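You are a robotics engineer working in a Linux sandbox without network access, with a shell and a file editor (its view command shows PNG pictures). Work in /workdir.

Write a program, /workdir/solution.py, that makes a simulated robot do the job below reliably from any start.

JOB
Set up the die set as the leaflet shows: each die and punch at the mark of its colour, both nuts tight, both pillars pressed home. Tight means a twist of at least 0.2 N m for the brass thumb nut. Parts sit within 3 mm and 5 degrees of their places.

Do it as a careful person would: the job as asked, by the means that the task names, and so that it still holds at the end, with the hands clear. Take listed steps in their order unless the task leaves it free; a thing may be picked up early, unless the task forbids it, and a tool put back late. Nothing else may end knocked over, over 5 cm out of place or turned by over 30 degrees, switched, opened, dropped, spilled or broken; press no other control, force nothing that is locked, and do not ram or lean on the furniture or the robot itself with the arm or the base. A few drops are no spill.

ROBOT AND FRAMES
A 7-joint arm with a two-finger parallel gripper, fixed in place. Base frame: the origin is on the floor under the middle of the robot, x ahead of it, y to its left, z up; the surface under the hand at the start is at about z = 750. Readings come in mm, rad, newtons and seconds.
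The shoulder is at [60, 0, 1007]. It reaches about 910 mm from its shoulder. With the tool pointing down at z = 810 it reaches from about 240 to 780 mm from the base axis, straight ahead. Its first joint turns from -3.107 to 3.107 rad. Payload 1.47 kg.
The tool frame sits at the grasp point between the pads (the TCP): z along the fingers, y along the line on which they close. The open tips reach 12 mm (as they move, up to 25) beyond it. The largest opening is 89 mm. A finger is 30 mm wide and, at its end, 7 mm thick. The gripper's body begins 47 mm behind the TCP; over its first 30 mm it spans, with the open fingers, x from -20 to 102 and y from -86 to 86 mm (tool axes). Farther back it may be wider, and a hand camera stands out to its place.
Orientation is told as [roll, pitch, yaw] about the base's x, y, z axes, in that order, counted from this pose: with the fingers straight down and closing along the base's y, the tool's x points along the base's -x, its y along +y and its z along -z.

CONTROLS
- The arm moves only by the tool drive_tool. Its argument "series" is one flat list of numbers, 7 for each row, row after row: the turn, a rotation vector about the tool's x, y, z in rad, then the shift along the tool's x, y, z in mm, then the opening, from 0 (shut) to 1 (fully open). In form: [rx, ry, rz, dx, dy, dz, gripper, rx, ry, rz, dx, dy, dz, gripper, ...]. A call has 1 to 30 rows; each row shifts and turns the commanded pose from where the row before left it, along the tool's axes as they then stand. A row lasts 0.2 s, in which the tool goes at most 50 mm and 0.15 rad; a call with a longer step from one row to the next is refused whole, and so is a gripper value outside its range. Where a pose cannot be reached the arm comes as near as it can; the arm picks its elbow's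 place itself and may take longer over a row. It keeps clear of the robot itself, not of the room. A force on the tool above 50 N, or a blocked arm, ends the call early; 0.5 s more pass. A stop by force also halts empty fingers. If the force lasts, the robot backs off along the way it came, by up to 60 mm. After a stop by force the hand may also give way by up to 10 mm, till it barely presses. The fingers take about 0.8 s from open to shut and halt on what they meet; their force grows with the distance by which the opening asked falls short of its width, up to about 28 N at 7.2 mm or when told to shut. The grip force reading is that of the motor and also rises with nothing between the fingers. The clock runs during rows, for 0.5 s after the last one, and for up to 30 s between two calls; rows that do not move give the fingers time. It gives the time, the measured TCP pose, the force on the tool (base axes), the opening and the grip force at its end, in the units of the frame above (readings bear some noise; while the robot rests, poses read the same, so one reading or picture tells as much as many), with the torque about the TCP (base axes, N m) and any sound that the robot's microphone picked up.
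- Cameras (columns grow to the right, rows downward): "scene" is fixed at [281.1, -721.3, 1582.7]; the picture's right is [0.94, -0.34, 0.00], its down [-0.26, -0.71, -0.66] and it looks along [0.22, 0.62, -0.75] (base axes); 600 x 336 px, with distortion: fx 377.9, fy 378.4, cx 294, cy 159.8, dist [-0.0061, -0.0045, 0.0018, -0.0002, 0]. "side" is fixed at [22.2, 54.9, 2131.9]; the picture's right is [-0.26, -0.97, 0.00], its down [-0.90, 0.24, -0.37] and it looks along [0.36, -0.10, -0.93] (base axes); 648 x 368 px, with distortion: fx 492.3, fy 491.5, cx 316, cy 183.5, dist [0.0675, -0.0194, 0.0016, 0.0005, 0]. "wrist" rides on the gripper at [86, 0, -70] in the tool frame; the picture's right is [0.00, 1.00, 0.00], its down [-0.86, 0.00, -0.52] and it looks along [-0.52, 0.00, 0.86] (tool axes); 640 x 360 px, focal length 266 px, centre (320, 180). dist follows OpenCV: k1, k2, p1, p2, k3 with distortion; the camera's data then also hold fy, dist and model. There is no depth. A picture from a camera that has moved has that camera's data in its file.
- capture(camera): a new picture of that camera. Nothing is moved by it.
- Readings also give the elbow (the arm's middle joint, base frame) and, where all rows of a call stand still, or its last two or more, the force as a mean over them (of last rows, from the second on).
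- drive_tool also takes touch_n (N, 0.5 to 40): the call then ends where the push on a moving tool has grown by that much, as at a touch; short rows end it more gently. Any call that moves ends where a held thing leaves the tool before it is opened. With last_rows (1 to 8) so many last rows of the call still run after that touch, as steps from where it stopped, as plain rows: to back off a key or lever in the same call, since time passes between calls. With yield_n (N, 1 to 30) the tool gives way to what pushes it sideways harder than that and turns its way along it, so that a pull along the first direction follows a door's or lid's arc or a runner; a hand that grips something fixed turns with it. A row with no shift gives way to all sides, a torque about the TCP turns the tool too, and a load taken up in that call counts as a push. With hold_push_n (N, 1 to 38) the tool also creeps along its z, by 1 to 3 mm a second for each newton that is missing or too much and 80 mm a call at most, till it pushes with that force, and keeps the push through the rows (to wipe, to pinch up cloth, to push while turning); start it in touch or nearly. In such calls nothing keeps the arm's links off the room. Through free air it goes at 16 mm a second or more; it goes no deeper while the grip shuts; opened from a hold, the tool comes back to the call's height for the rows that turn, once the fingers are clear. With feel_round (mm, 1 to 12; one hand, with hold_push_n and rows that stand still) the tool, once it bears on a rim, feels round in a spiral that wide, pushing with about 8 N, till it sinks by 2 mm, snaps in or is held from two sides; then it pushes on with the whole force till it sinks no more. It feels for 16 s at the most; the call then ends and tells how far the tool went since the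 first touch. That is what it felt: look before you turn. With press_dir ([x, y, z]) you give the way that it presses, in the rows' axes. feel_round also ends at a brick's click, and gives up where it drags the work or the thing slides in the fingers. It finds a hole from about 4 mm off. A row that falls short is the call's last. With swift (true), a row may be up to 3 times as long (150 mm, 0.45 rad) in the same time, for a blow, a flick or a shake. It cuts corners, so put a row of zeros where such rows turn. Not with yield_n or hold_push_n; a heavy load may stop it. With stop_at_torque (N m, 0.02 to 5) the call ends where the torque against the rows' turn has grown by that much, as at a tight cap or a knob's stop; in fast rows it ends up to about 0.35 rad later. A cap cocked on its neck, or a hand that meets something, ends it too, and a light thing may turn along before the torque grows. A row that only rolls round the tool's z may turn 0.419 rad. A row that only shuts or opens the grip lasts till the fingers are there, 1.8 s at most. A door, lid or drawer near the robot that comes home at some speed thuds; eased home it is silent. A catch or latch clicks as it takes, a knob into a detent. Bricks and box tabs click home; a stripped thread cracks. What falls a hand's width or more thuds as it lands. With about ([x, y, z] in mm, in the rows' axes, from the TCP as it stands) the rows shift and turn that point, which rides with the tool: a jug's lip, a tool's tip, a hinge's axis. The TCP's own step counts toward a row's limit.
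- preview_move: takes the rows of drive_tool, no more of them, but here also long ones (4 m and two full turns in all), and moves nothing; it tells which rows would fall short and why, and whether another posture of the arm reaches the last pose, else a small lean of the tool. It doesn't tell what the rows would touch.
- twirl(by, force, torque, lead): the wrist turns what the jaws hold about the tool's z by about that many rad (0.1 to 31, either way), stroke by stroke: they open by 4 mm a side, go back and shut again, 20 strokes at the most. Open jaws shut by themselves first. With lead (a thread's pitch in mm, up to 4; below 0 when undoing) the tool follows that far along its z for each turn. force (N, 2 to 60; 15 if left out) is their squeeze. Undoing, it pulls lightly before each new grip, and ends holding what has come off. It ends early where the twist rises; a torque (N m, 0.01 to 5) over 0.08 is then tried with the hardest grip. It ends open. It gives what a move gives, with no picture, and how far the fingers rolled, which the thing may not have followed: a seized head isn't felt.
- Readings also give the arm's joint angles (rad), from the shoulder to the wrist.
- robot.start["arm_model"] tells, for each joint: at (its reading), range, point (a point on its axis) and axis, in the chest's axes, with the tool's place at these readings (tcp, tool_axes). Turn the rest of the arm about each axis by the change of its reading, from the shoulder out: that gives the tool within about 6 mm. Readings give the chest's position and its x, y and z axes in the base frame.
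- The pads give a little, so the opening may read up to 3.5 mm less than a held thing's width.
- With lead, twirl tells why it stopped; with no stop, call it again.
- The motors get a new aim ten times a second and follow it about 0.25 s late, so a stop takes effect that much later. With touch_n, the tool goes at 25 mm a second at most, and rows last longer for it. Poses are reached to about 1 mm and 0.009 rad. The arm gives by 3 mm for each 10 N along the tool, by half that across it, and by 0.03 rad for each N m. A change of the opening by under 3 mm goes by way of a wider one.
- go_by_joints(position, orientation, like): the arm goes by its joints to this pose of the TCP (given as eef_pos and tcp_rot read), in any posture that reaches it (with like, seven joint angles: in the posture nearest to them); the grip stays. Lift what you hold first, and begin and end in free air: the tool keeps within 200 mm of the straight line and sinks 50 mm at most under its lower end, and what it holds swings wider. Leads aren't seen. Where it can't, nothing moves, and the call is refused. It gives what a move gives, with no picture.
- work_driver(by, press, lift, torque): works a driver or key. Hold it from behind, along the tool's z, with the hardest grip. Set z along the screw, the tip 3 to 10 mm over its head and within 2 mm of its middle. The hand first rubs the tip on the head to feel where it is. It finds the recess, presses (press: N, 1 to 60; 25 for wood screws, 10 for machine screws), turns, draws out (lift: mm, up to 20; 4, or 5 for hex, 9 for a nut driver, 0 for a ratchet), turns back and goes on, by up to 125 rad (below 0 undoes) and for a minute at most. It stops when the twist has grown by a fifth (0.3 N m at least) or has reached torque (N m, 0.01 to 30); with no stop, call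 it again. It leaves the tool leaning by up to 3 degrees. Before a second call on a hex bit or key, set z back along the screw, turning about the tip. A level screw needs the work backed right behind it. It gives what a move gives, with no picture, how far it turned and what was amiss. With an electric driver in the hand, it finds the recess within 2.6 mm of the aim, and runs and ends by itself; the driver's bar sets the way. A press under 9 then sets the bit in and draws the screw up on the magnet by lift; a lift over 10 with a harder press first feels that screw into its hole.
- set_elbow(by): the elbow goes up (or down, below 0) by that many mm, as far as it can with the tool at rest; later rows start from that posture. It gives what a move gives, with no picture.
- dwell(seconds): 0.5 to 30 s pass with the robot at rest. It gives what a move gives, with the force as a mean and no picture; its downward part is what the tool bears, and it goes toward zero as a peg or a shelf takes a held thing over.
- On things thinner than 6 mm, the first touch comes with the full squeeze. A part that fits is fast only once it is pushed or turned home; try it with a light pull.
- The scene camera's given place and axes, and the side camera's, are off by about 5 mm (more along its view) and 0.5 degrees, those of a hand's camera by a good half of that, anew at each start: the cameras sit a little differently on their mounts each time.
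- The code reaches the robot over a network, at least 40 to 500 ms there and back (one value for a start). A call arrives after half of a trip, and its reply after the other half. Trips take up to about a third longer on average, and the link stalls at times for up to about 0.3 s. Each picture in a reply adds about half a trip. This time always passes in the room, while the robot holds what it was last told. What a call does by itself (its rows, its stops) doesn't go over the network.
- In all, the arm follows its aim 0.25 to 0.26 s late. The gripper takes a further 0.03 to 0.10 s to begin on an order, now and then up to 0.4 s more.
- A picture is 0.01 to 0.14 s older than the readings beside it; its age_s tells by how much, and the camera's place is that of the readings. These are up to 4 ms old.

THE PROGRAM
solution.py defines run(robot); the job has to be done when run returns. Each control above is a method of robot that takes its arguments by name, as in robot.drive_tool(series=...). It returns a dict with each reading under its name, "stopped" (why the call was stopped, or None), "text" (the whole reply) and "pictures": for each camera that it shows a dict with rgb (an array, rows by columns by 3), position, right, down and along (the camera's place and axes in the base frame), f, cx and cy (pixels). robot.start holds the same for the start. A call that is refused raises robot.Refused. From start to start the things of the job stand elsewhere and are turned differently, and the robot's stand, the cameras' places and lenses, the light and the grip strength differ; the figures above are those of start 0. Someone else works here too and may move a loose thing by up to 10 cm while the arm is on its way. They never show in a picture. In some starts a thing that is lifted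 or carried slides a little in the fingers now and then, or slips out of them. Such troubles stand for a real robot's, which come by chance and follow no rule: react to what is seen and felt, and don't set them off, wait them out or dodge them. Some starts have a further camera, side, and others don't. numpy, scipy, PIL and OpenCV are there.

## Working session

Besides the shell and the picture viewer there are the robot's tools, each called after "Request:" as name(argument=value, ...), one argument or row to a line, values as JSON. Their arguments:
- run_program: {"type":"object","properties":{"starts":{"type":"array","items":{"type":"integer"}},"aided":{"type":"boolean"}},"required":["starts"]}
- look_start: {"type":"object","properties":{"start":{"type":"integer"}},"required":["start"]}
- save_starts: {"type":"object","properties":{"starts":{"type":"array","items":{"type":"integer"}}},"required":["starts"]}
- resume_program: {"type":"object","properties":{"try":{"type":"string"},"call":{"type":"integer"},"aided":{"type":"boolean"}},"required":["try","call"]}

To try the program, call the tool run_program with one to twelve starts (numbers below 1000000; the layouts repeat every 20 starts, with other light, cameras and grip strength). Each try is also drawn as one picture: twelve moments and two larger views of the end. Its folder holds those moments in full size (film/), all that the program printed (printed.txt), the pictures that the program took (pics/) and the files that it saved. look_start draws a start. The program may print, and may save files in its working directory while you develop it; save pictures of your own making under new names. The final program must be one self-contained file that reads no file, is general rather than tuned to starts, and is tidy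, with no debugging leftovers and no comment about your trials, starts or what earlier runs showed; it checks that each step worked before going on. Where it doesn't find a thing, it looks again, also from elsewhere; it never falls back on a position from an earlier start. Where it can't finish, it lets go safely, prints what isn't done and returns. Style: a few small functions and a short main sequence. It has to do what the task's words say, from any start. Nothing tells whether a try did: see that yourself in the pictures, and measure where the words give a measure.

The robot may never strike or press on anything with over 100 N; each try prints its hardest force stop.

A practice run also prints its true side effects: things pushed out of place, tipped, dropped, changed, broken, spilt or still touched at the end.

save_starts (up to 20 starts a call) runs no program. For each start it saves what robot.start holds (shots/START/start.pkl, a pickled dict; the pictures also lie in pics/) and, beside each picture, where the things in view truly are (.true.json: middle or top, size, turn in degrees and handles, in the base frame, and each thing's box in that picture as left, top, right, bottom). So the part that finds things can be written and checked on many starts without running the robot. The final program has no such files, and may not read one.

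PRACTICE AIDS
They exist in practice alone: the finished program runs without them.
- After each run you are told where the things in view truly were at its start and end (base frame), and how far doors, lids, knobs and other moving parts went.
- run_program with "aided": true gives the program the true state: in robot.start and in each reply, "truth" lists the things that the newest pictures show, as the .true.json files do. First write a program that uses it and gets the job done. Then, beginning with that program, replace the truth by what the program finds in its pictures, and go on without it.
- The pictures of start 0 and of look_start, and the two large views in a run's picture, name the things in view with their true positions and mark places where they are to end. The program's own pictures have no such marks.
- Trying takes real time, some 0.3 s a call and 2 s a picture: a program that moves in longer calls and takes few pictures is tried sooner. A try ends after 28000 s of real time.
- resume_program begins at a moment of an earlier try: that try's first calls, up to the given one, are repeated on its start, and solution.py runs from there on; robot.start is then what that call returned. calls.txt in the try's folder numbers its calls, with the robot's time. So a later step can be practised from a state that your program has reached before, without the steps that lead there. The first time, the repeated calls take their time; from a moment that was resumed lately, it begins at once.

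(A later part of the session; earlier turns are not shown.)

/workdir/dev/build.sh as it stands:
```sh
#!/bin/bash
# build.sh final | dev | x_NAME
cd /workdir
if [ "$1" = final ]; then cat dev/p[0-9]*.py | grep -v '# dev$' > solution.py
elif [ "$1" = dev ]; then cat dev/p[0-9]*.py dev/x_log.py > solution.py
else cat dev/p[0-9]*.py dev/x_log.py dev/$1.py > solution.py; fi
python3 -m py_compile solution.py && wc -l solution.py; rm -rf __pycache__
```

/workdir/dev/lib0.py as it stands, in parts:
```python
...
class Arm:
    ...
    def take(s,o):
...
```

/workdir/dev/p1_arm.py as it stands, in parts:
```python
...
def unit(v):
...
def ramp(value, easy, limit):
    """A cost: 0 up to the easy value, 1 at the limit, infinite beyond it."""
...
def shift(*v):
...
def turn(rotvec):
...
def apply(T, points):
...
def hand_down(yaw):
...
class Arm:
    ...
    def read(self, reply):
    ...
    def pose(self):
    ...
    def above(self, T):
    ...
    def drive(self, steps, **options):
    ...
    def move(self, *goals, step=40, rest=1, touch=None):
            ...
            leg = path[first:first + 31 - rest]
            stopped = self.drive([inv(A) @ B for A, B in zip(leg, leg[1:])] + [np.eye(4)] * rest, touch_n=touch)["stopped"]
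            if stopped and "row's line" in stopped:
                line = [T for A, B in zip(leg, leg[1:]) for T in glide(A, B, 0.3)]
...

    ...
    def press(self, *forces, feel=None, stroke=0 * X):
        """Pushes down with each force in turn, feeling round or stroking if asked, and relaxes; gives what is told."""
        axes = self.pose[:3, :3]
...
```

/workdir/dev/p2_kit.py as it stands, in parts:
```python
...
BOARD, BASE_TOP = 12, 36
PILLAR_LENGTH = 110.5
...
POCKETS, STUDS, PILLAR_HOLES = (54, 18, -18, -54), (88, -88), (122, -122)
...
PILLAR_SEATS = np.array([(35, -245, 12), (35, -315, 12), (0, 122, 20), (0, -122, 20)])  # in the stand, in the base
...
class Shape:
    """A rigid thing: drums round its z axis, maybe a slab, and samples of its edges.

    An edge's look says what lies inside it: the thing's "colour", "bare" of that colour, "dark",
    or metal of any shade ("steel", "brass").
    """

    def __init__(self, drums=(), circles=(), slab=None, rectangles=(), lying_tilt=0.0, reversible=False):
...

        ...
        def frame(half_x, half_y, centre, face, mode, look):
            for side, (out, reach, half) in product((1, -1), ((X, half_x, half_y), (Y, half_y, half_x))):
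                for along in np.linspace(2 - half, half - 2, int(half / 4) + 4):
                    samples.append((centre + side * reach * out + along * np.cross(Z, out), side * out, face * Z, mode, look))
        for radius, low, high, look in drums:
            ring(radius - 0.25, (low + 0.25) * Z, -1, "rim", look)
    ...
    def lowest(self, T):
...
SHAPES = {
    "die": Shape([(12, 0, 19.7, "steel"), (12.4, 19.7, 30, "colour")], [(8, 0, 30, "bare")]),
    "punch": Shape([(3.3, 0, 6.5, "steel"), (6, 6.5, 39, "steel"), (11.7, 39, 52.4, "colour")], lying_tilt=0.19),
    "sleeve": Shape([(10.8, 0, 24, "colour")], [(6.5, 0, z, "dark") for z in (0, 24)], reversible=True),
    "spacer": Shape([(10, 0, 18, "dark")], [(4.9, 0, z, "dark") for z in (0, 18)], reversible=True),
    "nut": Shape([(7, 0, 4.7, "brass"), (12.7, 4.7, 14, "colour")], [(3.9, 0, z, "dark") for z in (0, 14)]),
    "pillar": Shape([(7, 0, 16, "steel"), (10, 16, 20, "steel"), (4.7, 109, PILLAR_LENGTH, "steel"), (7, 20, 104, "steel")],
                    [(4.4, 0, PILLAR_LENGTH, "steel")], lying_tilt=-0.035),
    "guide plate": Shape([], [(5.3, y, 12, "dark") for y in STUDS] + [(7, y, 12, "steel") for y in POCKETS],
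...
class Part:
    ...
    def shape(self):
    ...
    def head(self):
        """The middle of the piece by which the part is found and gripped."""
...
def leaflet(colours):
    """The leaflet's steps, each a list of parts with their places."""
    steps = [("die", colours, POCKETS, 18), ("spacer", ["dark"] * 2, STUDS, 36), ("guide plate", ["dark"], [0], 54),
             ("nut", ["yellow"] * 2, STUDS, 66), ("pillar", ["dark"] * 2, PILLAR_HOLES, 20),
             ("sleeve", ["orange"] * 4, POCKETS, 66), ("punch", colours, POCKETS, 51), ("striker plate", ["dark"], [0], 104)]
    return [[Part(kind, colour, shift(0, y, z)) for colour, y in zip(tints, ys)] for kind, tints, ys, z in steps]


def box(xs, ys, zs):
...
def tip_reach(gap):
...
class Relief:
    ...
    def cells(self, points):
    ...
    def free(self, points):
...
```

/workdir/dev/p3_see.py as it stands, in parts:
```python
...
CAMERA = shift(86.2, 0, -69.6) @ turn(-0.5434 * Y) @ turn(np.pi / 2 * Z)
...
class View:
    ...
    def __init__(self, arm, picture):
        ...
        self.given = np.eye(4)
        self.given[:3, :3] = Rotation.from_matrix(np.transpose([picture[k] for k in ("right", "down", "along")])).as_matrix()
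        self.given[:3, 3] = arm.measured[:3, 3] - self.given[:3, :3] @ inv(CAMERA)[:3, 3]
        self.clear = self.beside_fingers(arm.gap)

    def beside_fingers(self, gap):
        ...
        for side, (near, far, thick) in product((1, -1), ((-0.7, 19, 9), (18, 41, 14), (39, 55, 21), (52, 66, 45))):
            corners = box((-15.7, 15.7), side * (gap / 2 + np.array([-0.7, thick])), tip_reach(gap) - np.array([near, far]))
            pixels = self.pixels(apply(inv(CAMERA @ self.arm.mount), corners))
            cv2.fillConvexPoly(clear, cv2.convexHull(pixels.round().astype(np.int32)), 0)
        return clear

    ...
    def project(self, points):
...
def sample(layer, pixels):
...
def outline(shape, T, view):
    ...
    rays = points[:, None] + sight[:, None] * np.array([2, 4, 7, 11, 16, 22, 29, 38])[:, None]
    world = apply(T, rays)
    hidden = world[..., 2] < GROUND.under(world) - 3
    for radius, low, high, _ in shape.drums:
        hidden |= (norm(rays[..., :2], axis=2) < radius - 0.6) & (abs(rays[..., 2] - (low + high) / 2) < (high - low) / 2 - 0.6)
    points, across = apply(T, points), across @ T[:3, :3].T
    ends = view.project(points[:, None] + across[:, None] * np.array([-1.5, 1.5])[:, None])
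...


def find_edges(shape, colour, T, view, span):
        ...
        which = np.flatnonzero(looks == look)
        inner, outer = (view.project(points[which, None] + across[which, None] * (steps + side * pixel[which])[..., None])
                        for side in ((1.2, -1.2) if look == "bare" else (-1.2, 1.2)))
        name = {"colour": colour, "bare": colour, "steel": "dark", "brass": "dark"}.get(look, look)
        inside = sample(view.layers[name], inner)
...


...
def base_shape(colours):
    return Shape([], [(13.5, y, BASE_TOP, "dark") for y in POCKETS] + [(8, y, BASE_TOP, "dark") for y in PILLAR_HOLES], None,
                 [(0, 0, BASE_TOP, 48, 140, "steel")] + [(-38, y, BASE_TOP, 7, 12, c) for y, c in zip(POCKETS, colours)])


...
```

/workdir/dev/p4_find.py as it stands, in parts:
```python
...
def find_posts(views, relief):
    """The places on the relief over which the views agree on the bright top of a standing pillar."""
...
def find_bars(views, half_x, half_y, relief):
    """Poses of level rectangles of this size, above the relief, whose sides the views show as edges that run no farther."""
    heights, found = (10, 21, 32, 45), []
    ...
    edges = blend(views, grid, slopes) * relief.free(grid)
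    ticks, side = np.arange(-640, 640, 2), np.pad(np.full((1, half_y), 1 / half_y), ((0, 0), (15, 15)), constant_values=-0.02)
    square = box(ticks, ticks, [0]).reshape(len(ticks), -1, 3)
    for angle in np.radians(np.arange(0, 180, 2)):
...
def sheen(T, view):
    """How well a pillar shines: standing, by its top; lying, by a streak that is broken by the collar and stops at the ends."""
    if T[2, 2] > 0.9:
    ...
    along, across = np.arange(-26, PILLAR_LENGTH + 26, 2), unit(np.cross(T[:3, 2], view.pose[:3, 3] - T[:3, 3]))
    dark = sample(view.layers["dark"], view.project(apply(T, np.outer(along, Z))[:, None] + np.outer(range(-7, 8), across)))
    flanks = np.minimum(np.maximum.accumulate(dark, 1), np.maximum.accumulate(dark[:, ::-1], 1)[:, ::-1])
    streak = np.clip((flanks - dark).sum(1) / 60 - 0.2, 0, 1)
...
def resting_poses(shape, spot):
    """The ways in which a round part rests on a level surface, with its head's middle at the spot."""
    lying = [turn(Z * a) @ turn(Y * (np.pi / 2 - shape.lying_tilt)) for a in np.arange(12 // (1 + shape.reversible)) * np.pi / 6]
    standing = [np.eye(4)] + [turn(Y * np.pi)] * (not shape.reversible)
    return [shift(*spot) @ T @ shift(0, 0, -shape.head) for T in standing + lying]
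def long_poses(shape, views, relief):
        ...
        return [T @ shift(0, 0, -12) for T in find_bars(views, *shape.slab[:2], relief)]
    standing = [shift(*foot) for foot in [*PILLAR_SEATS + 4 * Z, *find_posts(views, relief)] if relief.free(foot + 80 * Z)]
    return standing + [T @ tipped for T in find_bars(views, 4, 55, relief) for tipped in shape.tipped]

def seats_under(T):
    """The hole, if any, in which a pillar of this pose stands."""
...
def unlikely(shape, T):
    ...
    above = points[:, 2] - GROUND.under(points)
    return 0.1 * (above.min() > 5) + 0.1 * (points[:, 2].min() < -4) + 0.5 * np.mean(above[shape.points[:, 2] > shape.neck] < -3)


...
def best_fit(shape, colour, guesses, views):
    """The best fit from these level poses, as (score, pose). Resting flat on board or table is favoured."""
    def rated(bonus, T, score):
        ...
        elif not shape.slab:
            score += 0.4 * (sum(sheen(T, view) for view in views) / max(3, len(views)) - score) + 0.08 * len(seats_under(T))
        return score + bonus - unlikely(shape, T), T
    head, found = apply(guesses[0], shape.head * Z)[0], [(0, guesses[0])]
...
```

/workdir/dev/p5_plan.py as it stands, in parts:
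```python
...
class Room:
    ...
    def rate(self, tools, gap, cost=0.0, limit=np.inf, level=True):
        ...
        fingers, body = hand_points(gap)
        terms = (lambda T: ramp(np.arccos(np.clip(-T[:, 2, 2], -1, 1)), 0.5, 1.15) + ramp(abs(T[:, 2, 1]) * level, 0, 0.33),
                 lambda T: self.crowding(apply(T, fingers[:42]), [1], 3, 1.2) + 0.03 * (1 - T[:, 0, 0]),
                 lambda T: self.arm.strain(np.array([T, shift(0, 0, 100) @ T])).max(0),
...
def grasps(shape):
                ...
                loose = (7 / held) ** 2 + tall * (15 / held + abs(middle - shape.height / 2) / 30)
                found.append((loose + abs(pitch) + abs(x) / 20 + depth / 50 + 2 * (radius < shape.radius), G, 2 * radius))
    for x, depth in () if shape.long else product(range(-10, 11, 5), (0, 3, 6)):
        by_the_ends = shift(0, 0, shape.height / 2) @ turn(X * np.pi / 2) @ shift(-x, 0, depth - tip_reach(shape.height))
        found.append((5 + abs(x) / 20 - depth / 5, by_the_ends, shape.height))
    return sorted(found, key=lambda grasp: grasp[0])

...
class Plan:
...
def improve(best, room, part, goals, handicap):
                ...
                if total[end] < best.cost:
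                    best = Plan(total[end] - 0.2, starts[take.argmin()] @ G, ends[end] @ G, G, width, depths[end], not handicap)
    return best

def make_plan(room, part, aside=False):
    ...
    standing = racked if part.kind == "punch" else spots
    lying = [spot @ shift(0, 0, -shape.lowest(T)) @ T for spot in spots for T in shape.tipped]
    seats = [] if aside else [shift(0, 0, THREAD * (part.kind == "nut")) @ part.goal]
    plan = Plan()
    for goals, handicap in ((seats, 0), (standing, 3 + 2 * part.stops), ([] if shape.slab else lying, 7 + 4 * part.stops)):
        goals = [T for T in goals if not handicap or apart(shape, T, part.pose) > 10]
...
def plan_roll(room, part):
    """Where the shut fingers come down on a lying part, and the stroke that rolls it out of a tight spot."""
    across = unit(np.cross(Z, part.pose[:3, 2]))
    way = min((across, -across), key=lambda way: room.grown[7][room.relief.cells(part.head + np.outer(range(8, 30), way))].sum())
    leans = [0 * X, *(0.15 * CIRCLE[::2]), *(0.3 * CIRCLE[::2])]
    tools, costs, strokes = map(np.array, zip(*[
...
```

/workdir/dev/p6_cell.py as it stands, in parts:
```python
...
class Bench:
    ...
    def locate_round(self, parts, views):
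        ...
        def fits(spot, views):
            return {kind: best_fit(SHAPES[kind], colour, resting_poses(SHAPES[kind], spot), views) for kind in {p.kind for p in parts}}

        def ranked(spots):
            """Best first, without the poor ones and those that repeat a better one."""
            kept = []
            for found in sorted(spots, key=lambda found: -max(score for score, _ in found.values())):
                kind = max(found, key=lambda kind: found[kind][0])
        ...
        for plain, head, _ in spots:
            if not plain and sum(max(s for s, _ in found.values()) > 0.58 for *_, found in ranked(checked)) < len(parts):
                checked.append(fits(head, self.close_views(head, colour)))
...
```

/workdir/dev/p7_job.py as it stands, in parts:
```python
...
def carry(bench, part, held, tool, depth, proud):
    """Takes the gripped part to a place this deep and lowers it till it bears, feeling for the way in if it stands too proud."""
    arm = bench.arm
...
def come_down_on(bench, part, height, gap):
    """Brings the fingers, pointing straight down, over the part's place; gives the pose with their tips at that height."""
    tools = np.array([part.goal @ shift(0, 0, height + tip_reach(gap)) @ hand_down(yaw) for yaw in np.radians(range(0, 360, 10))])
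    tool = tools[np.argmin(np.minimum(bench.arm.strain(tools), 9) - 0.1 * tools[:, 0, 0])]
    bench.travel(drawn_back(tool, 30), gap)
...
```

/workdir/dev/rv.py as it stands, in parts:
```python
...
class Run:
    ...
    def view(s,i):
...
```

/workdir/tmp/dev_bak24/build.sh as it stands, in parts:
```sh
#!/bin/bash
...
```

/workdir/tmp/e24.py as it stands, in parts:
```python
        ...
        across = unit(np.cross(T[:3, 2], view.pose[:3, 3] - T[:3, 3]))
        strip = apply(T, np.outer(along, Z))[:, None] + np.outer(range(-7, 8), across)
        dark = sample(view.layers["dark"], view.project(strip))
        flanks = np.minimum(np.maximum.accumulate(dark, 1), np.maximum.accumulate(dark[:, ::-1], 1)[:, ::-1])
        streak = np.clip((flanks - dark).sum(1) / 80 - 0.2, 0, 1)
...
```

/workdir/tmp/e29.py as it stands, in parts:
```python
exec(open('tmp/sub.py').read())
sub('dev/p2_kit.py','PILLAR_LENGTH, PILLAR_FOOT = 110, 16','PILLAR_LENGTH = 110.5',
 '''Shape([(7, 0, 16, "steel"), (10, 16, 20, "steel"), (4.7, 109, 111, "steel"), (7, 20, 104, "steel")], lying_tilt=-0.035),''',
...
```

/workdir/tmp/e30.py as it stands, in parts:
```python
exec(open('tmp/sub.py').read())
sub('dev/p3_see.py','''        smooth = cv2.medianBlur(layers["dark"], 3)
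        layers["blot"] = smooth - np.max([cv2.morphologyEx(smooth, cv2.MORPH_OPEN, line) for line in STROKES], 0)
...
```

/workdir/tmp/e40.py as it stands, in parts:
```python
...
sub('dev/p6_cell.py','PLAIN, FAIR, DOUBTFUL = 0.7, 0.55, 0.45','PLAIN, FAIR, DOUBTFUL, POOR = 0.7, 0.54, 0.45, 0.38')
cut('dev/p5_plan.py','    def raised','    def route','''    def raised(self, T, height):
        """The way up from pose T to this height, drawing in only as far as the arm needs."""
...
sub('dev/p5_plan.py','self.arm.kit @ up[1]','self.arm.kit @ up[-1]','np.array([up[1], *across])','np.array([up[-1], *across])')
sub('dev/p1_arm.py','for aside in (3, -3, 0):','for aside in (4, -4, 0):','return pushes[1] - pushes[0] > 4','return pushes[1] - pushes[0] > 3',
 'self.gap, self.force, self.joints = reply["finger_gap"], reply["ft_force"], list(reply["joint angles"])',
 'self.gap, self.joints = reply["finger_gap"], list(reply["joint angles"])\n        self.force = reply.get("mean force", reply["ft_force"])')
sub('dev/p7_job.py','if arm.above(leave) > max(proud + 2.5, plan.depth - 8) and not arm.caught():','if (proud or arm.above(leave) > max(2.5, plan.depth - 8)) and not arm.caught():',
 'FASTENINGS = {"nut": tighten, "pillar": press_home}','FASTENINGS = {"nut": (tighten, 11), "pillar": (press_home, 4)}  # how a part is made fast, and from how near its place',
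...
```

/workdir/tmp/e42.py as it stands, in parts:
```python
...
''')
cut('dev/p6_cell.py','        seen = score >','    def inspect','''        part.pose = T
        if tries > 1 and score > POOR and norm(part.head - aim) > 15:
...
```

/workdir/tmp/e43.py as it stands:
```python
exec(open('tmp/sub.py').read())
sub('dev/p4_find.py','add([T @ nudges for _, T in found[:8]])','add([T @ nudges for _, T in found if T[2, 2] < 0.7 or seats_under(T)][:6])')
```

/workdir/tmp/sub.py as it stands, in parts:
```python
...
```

```bash
cd /workdir; cp -r dev tmp/dev_bak25; cat > tmp/e44.py <<'E'
exec(open('tmp/sub.py').read())
sub('dev/p1_arm.py',
'"""Pushes down with each force in turn, feeling round or stroking if asked, and relaxes; gives what is told."""',
'"""Pushes down with each force in turn, feeling round or stroking if asked; gives what the robot tells."""')
sub('dev/p2_kit.py',
'''                for along in np.linspace(2 - half, half - 2, int(half / 4) + 4):
                    samples.append((centre + side * reach * out + along * np.cross(Z, out), side * out, face * Z, mode, look))
''','''                for along in np.outer(np.linspace(2 - half, half - 2, int(half / 4) + 4), np.cross(Z, out)):
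                    samples.append((centre + side * reach * out + along, side * out, face * Z, mode, look))
''',
'''    "pillar": Shape([(7, 0, 16, "steel"), (10, 16, 20, "steel"), (4.7, 109, PILLAR_LENGTH, "steel"), (7, 20, 104, "steel")],
                    [(4.4, 0, PILLAR_LENGTH, "steel")], lying_tilt=-0.035),''',
'''    "pillar": Shape([(7, 0, 16, "steel"), (10, 16, 20, "steel"), (4.7, 109, PILLAR_LENGTH, "steel"),
                     (7, 20, 104, "steel")], [(4.4, 0, PILLAR_LENGTH, "steel")], lying_tilt=-0.035),''',
'''    """A rigid thing: drums round its z axis, maybe a slab, and samples of its edges.

''','''    """A rigid thing: drums round its z axis, maybe a slab, and samples of its edges.

    A drum is (radius, from z, to z, look); the last one is the thing's head. A slab is (half x, half y, height).
    Circles (radius, y, z, look) and rectangles (x, y, z, half x, half y, look) are outlines on its faces.
''')
sub('dev/p3_see.py',
'''        self.given[:3, :3] = Rotation.from_matrix(np.transpose([picture[k] for k in ("right", "down", "along")])).as_matrix()
''','''        axes = np.transpose([picture[name] for name in ("right", "down", "along")])
        self.given[:3, :3] = Rotation.from_matrix(axes).as_matrix()
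''',
'''            corners = box((-15.7, 15.7), side * (gap / 2 + np.array([-0.7, thick])), tip_reach(gap) - np.array([near, far]))
            pixels = self.pixels(apply(inv(CAMERA @ self.arm.mount), corners))
''','''            ys, zs = side * (gap / 2 + np.array([-0.7, thick])), tip_reach(gap) - np.array([near, far])
            pixels = self.pixels(apply(inv(CAMERA @ self.arm.mount), box((-15.7, 15.7), ys, zs)))
''',
'''        hidden |= (norm(rays[..., :2], axis=2) < radius - 0.6) & (abs(rays[..., 2] - (low + high) / 2) < (high - low) / 2 - 0.6)
''','''        hidden |= (norm(rays[..., :2], axis=2) < radius - 0.6) & (rays[..., 2] > low + 0.6) & (rays[..., 2] < high - 0.6)
'''.replace('(norm(rays[..., :2], axis=2) < radius - 0.6) & (rays[..., 2] > low + 0.6) & (rays[..., 2] < high - 0.6)','(off_axis < radius - 0.6) & (heights > low + 0.6) & (heights < high - 0.6)'),
'''    world = apply(T, rays)
''','''    world, off_axis, heights = apply(T, rays), norm(rays[..., :2], axis=2), rays[..., 2]
''',
'''        inner, outer = (view.project(points[which, None] + across[which, None] * (steps + side * pixel[which])[..., None])
                        for side in ((1.2, -1.2) if look == "bare" else (-1.2, 1.2)))
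''','''        outward = (-1.2 if look == "bare" else 1.2) * pixel[which]
        inner, outer = (view.project(points[which, None] + across[which, None] * way[..., None])
                        for way in (steps - outward, steps + outward))
''',
'''    return Shape([], [(13.5, y, BASE_TOP, "dark") for y in POCKETS] + [(8, y, BASE_TOP, "dark") for y in PILLAR_HOLES], None,
                 [(0, 0, BASE_TOP, 48, 140, "steel")] + [(-38, y, BASE_TOP, 7, 12, c) for y, c in zip(POCKETS, colours)])
''','''    holes = [(13.5, y, BASE_TOP, "dark") for y in POCKETS] + [(8, y, BASE_TOP, "dark") for y in PILLAR_HOLES]
    marks = [(-38, y, BASE_TOP, 7, 12, colour) for y, colour in zip(POCKETS, colours)]
    return Shape(circles=holes, rectangles=[(0, 0, BASE_TOP, 48, 140, "steel"), *marks])
''')
sub('dev/p4_find.py',
'"""Poses of level rectangles of this size, above the relief, whose sides the views show as edges that run no farther."""',
'"""Poses of level rectangles of this size, above the relief, whose sides show as edges that run no farther."""',
'''    ticks, side = np.arange(-640, 640, 2), np.pad(np.full((1, half_y), 1 / half_y), ((0, 0), (15, 15)), constant_values=-0.02)
''','''    side = np.pad(np.full((1, half_y), 1 / half_y), ((0, 0), (15, 15)), constant_values=-0.02)
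    ticks = np.arange(-640, 640, 2)
''',
'"""How well a pillar shines: standing, by its top; lying, by a streak that is broken by the collar and stops at the ends."""',
'"""How well a pillar shines: standing, by its top; lying, by a streak of its length that the collar breaks."""',
'''    dark = sample(view.layers["dark"], view.project(apply(T, np.outer(along, Z))[:, None] + np.outer(range(-7, 8), across)))
''','''    strip = apply(T, np.outer(along, Z))[:, None] + np.outer(range(-7, 8), across)
    dark = sample(view.layers["dark"], view.project(strip))
''',
'''    lying = [turn(Z * a) @ turn(Y * (np.pi / 2 - shape.lying_tilt)) for a in np.arange(12 // (1 + shape.reversible)) * np.pi / 6]
''','''    yaws = np.radians(range(0, 180 if shape.reversible else 360, 30))
    lying = [turn(Z * yaw) @ turn(Y * (np.pi / 2 - shape.lying_tilt)) for yaw in yaws]
''',
'''    standing = [shift(*foot) for foot in [*PILLAR_SEATS + 4 * Z, *find_posts(views, relief)] if relief.free(foot + 80 * Z)]
''','''    feet = [*PILLAR_SEATS + 4 * Z, *find_posts(views, relief)]
    standing = [shift(*foot) for foot in feet if relief.free(foot + 80 * Z)]
''',
'''    return 0.1 * (above.min() > 5) + 0.1 * (points[:, 2].min() < -4) + 0.5 * np.mean(above[shape.points[:, 2] > shape.neck] < -3)
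''','''    sunk = np.mean(above[shape.points[:, 2] > shape.neck] < -3)
    return 0.1 * (above.min() > 5) + 0.1 * (points[:, 2].min() < -4) + 0.5 * sunk
''',
'''            score += 0.4 * (sum(sheen(T, view) for view in views) / max(3, len(views)) - score) + 0.08 * len(seats_under(T))
''','''            shine = sum(sheen(T, view) for view in views) / max(3, len(views))
            score += 0.4 * (shine - score) + 0.08 * len(seats_under(T))
''')
sub('dev/p5_plan.py',
'''        terms = (lambda T: ramp(np.arccos(np.clip(-T[:, 2, 2], -1, 1)), 0.5, 1.15) + ramp(abs(T[:, 2, 1]) * level, 0, 0.33),
''','''        terms = (lambda T: ramp(np.arccos(np.clip(-T[:, 2, 2], -1, 1)), 0.5, 1.15),
                 lambda T: ramp(abs(T[:, 2, 1]) * level, 0, 0.33),
''',
'''        by_the_ends = shift(0, 0, shape.height / 2) @ turn(X * np.pi / 2) @ shift(-x, 0, depth - tip_reach(shape.height))
        found.append((5 + abs(x) / 20 - depth / 5, by_the_ends, shape.height))
''','''        endwise = shift(0, 0, shape.height / 2) @ turn(X * np.pi / 2) @ shift(-x, 0, depth - tip_reach(shape.height))
        found.append((5 + abs(x) / 20 - depth / 5, endwise, shape.height))
''',
'''                found.append((loose + abs(pitch) + abs(x) / 20 + depth / 50 + 2 * (radius < shape.radius), G, 2 * radius))
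''','''                awkward = abs(pitch) + abs(x) / 20 + depth / 50 + 2 * (radius < shape.radius)
                found.append((loose + awkward, G, 2 * radius))
''',
'''                    best = Plan(total[end] - 0.2, starts[take.argmin()] @ G, ends[end] @ G, G, width, depths[end], not handicap)
''','''                    tools = starts[take.argmin()] @ G, ends[end] @ G
                    best = Plan(total[end] - 0.2, *tools, G, width, depths[end], final=not handicap)
''',
'''    lying = [spot @ shift(0, 0, -shape.lowest(T)) @ T for spot in spots for T in shape.tipped]
''','''    lying = [spot @ shift(0, 0, -shape.lowest(T)) @ T for spot in spots for T in shape.tipped if not shape.slab]
''','([] if shape.slab else lying, 7 + 4 * part.stops)','(lying, 7 + 4 * part.stops)',
'''    way = min((across, -across), key=lambda way: room.grown[7][room.relief.cells(part.head + np.outer(range(8, 30), way))].sum())
''','''    way = min((across, -across), key=clutter)
''','''    across = unit(np.cross(Z, part.pose[:3, 2]))
''','''    def clutter(way):
        return room.grown[7][room.relief.cells(part.head + np.outer(range(8, 30), way))].sum()
    across = unit(np.cross(Z, part.pose[:3, 2]))
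''')
sub('dev/p6_cell.py',
'''            return {kind: best_fit(SHAPES[kind], colour, resting_poses(SHAPES[kind], spot), views) for kind in {p.kind for p in parts}}
''','''            return {kind: best_fit(SHAPES[kind], colour, resting_poses(SHAPES[kind], spot), views)
                    for kind in {part.kind for part in parts}}

        def top(found):
            return max(score for score, _ in found.values())
''','''sorted(spots, key=lambda found: -max(score for score, _ in found.values()))''','sorted(spots, key=top, reverse=True)',
'sum(max(s for s, _ in found.values()) > 0.58 for','sum(top(found) > 0.58 for')
sub('dev/p7_job.py',
'"""Takes the gripped part to a place this deep and lowers it till it bears, feeling for the way in if it stands too proud."""',
'"""Takes the part to a place this deep and lowers it till it bears; if it stands too proud, feels for the way in."""'.replace('feels for the way in','feels its way in'),
'"""Brings the fingers, pointing straight down, over the part\'s place; gives the pose with their tips at that height."""',
'"""Brings the fingers, pointing down, over the part\'s place; gives the pose with their tips at that height."""',
'''    tools = np.array([part.goal @ shift(0, 0, height + tip_reach(gap)) @ hand_down(yaw) for yaw in np.radians(range(0, 360, 10))])
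''','''    yaws = np.radians(range(0, 360, 10))
    tools = np.array([part.goal @ shift(0, 0, height + tip_reach(gap)) @ hand_down(yaw) for yaw in yaws])
''')
E
python3 tmp/e44.py; for f in dev/p[0-9]*.py; do awk -v f=$f 'length>120 && !/# dev$/ {print f":"NR": "length}' $f; done; dev/build.sh dev; OMP_NUM_THREADS=1 timeout 500 python3 -u dev/mock.py; head -30 /tmp/mock/log.txt | cut -c1-200
```

```text
dev/p1_arm.py:196: 123
dev/p2_kit.py:118: 125
1384 solution.py
yellow die: the grip missed
yellow die: the grip missed
The die set is put together.
calls 604 pictures 104 193 s
kit [661.1 -94.5 749.1] [0.  0.  0.1] ['red', 'yellow', 'green', 'blue'] 0.78
  bar 0.71
  bar 0.83
  bar 0.74
  bar 0.72
  lumps red [([72.0, 199.0, 25.0], {'punch': 0.85, 'die': 0.49}), ([-14.0, 289.0, 37.0], {'punch': 0.52, 'die': 0.85}), ([-38.0, 54.0, 32.0], {'punch': 0.38, 'die': 0.33})]
  lumps orange [([-85.0, 349.0, 24.0], {'sleeve': 0.92}), ([-193.0, 18.0, 24.0], {'sleeve': 0.92}), ([-194.0, 109.0, 24.0], {'sleeve': 0.91}), ([-89.0, 419.0, 12.0], {'sleeve': 0.91})]
  lumps yellow [([-10.0, -289.0, 22.0], {'punch': 0.78, 'nut': 0.94, 'die': 0.57}), ([25.0, 423.0, 46.0], {'punch': 0.89, 'nut': 0.58, 'die': 0.39}), ([-76.0, -399.0, 22.0], {'punch': 0.62, 'nut': 0.8
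  lumps green [([-152.0, 353.0, 37.0], {'punch': 0.5, 'die': 0.86}), ([73.0, 145.0, 58.0], {'punch': 0.84, 'die': 0.31}), ([-40.0, -19.0, 25.0], {'punch': 0.37, 'die': 0.32})]
  lumps blue [([-115.0, 190.0, 37.0], {'punch': 0.58, 'die': 0.87}), ([35.0, 310.0, 58.0], {'punch': 0.81, 'die': 0.4}), ([-38.0, -55.0, 30.0], {'punch': 0.39, 'die': 0.3})]
  lumps dark [([-78.0, -154.0, 21.0], {'spacer': 0.75}), ([77.0, -54.0, 21.0], {'spacer': 0.69}), ([141.0, 172.0, 53.0], {'spacer': 0.33})]
   close [ 77. -54.  21.] {'spacer': 0.64}
  round yellow die 0.81
[61s p27 cpu79 wall76] yellow die inspect [-211.   165.5   12.6] tilt 90
  plan 9.1 w 24.8 pitch 90.0 lean 0.0 0.0 to [-120.   275.    24.6] 0.0
   at take 65 [ 0. -0.  0.] F [0 0 0] gap 31.8  ['heard: snap']
   down 71 [-0.  0. -6.] F [0 0 0] gap 24.8  ['heard: snap']
[74s p27 cpu83 wall81] yellow die inspect [-120.   275.    18.6] tilt 90
  plan 10.3 w 24.8 pitch 60.0 lean 30.0 60.0 to [-250.  210.    0.] 1.0
   at take 79 [ 0. -0. -0.] F [0 0 0] gap 31.8  ['heard: snap']
TROUBLE yellow die the grip missed
   trouble 81 [-120.   246.4   43.1] F [0 0 0] gap 31.8  ['heard: snap']
[82s p27 cpu86 wall83] yellow die inspect [-120.   275.    18.6] tilt 90
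  plan 10.3 w 24.8 pitch 60.0 lean 30.0 60.0 to [-250.  210.    0.] 1.0
   at take 86 [ 0. -0. -0.] F [0 0 0] gap 31.8  ['heard: snap']
TROUBLE yellow die the grip missed
   trouble 88 [-120.   246.4   43.1] F [0 0 0] gap 31.8  ['heard: snap']
GONE yellow die
  lumps yellow [([-38.0, 18.0, 32.0], {'die': 0.32})]
   close [-38.  18.  32.] {'die': 0.2}
```

```bash
cd /workdir; sed -n 196p dev/p1_arm.py; sed -n 116,120p dev/p2_kit.py; cat > tmp/e45.py <<'E'
exec(open('tmp/sub.py').read())
sub('dev/p1_arm.py','''            stopped = self.drive([inv(A) @ B for A, B in zip(leg, leg[1:])] + [np.eye(4)] * rest, touch_n=touch)["stopped"]
''','''            steps = [inv(A) @ B for A, B in zip(leg, leg[1:])] + [np.eye(4)] * rest
            stopped = self.drive(steps, touch_n=touch)["stopped"]
''')
cut('dev/p2_kit.py','    steps = [("die"','    return [[Part','''    steps = [("die", colours, POCKETS, 18), ("spacer", ["dark"] * 2, STUDS, 36),
             ("guide plate", ["dark"], [0], 54), ("nut", ["yellow"] * 2, STUDS, 66),
             ("pillar", ["dark"] * 2, PILLAR_HOLES, 20), ("sleeve", ["orange"] * 4, POCKETS, 66),
             ("punch", colours, POCKETS, 51), ("striker plate", ["dark"], [0], 104)]
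''')
E
python3 tmp/e45.py; dev/build.sh dev; OMP_NUM_THREADS=1 timeout 500 python3 -u dev/mock.py
```

```text
            stopped = self.drive([inv(A) @ B for A, B in zip(leg, leg[1:])] + [np.eye(4)] * rest, touch_n=touch)["stopped"]
    steps = [("die", colours, POCKETS, 18), ("spacer", ["dark"] * 2, STUDS, 36), ("guide plate", ["dark"], [0], 54),
             ("nut", ["yellow"] * 2, STUDS, 66), ("pillar", ["dark"] * 2, PILLAR_HOLES, 20),
             ("sleeve", ["orange"] * 4, POCKETS, 66), ("punch", colours, POCKETS, 51), ("striker plate", ["dark"], [0], 104)]
    return [[Part(kind, colour, shift(0, y, z)) for colour, y in zip(tints, ys)] for kind, tints, ys, z in steps]

1386 solution.py
yellow die: the grip missed
yellow die: the grip missed
The die set is put together.
calls 604 pictures 104 198 s
```

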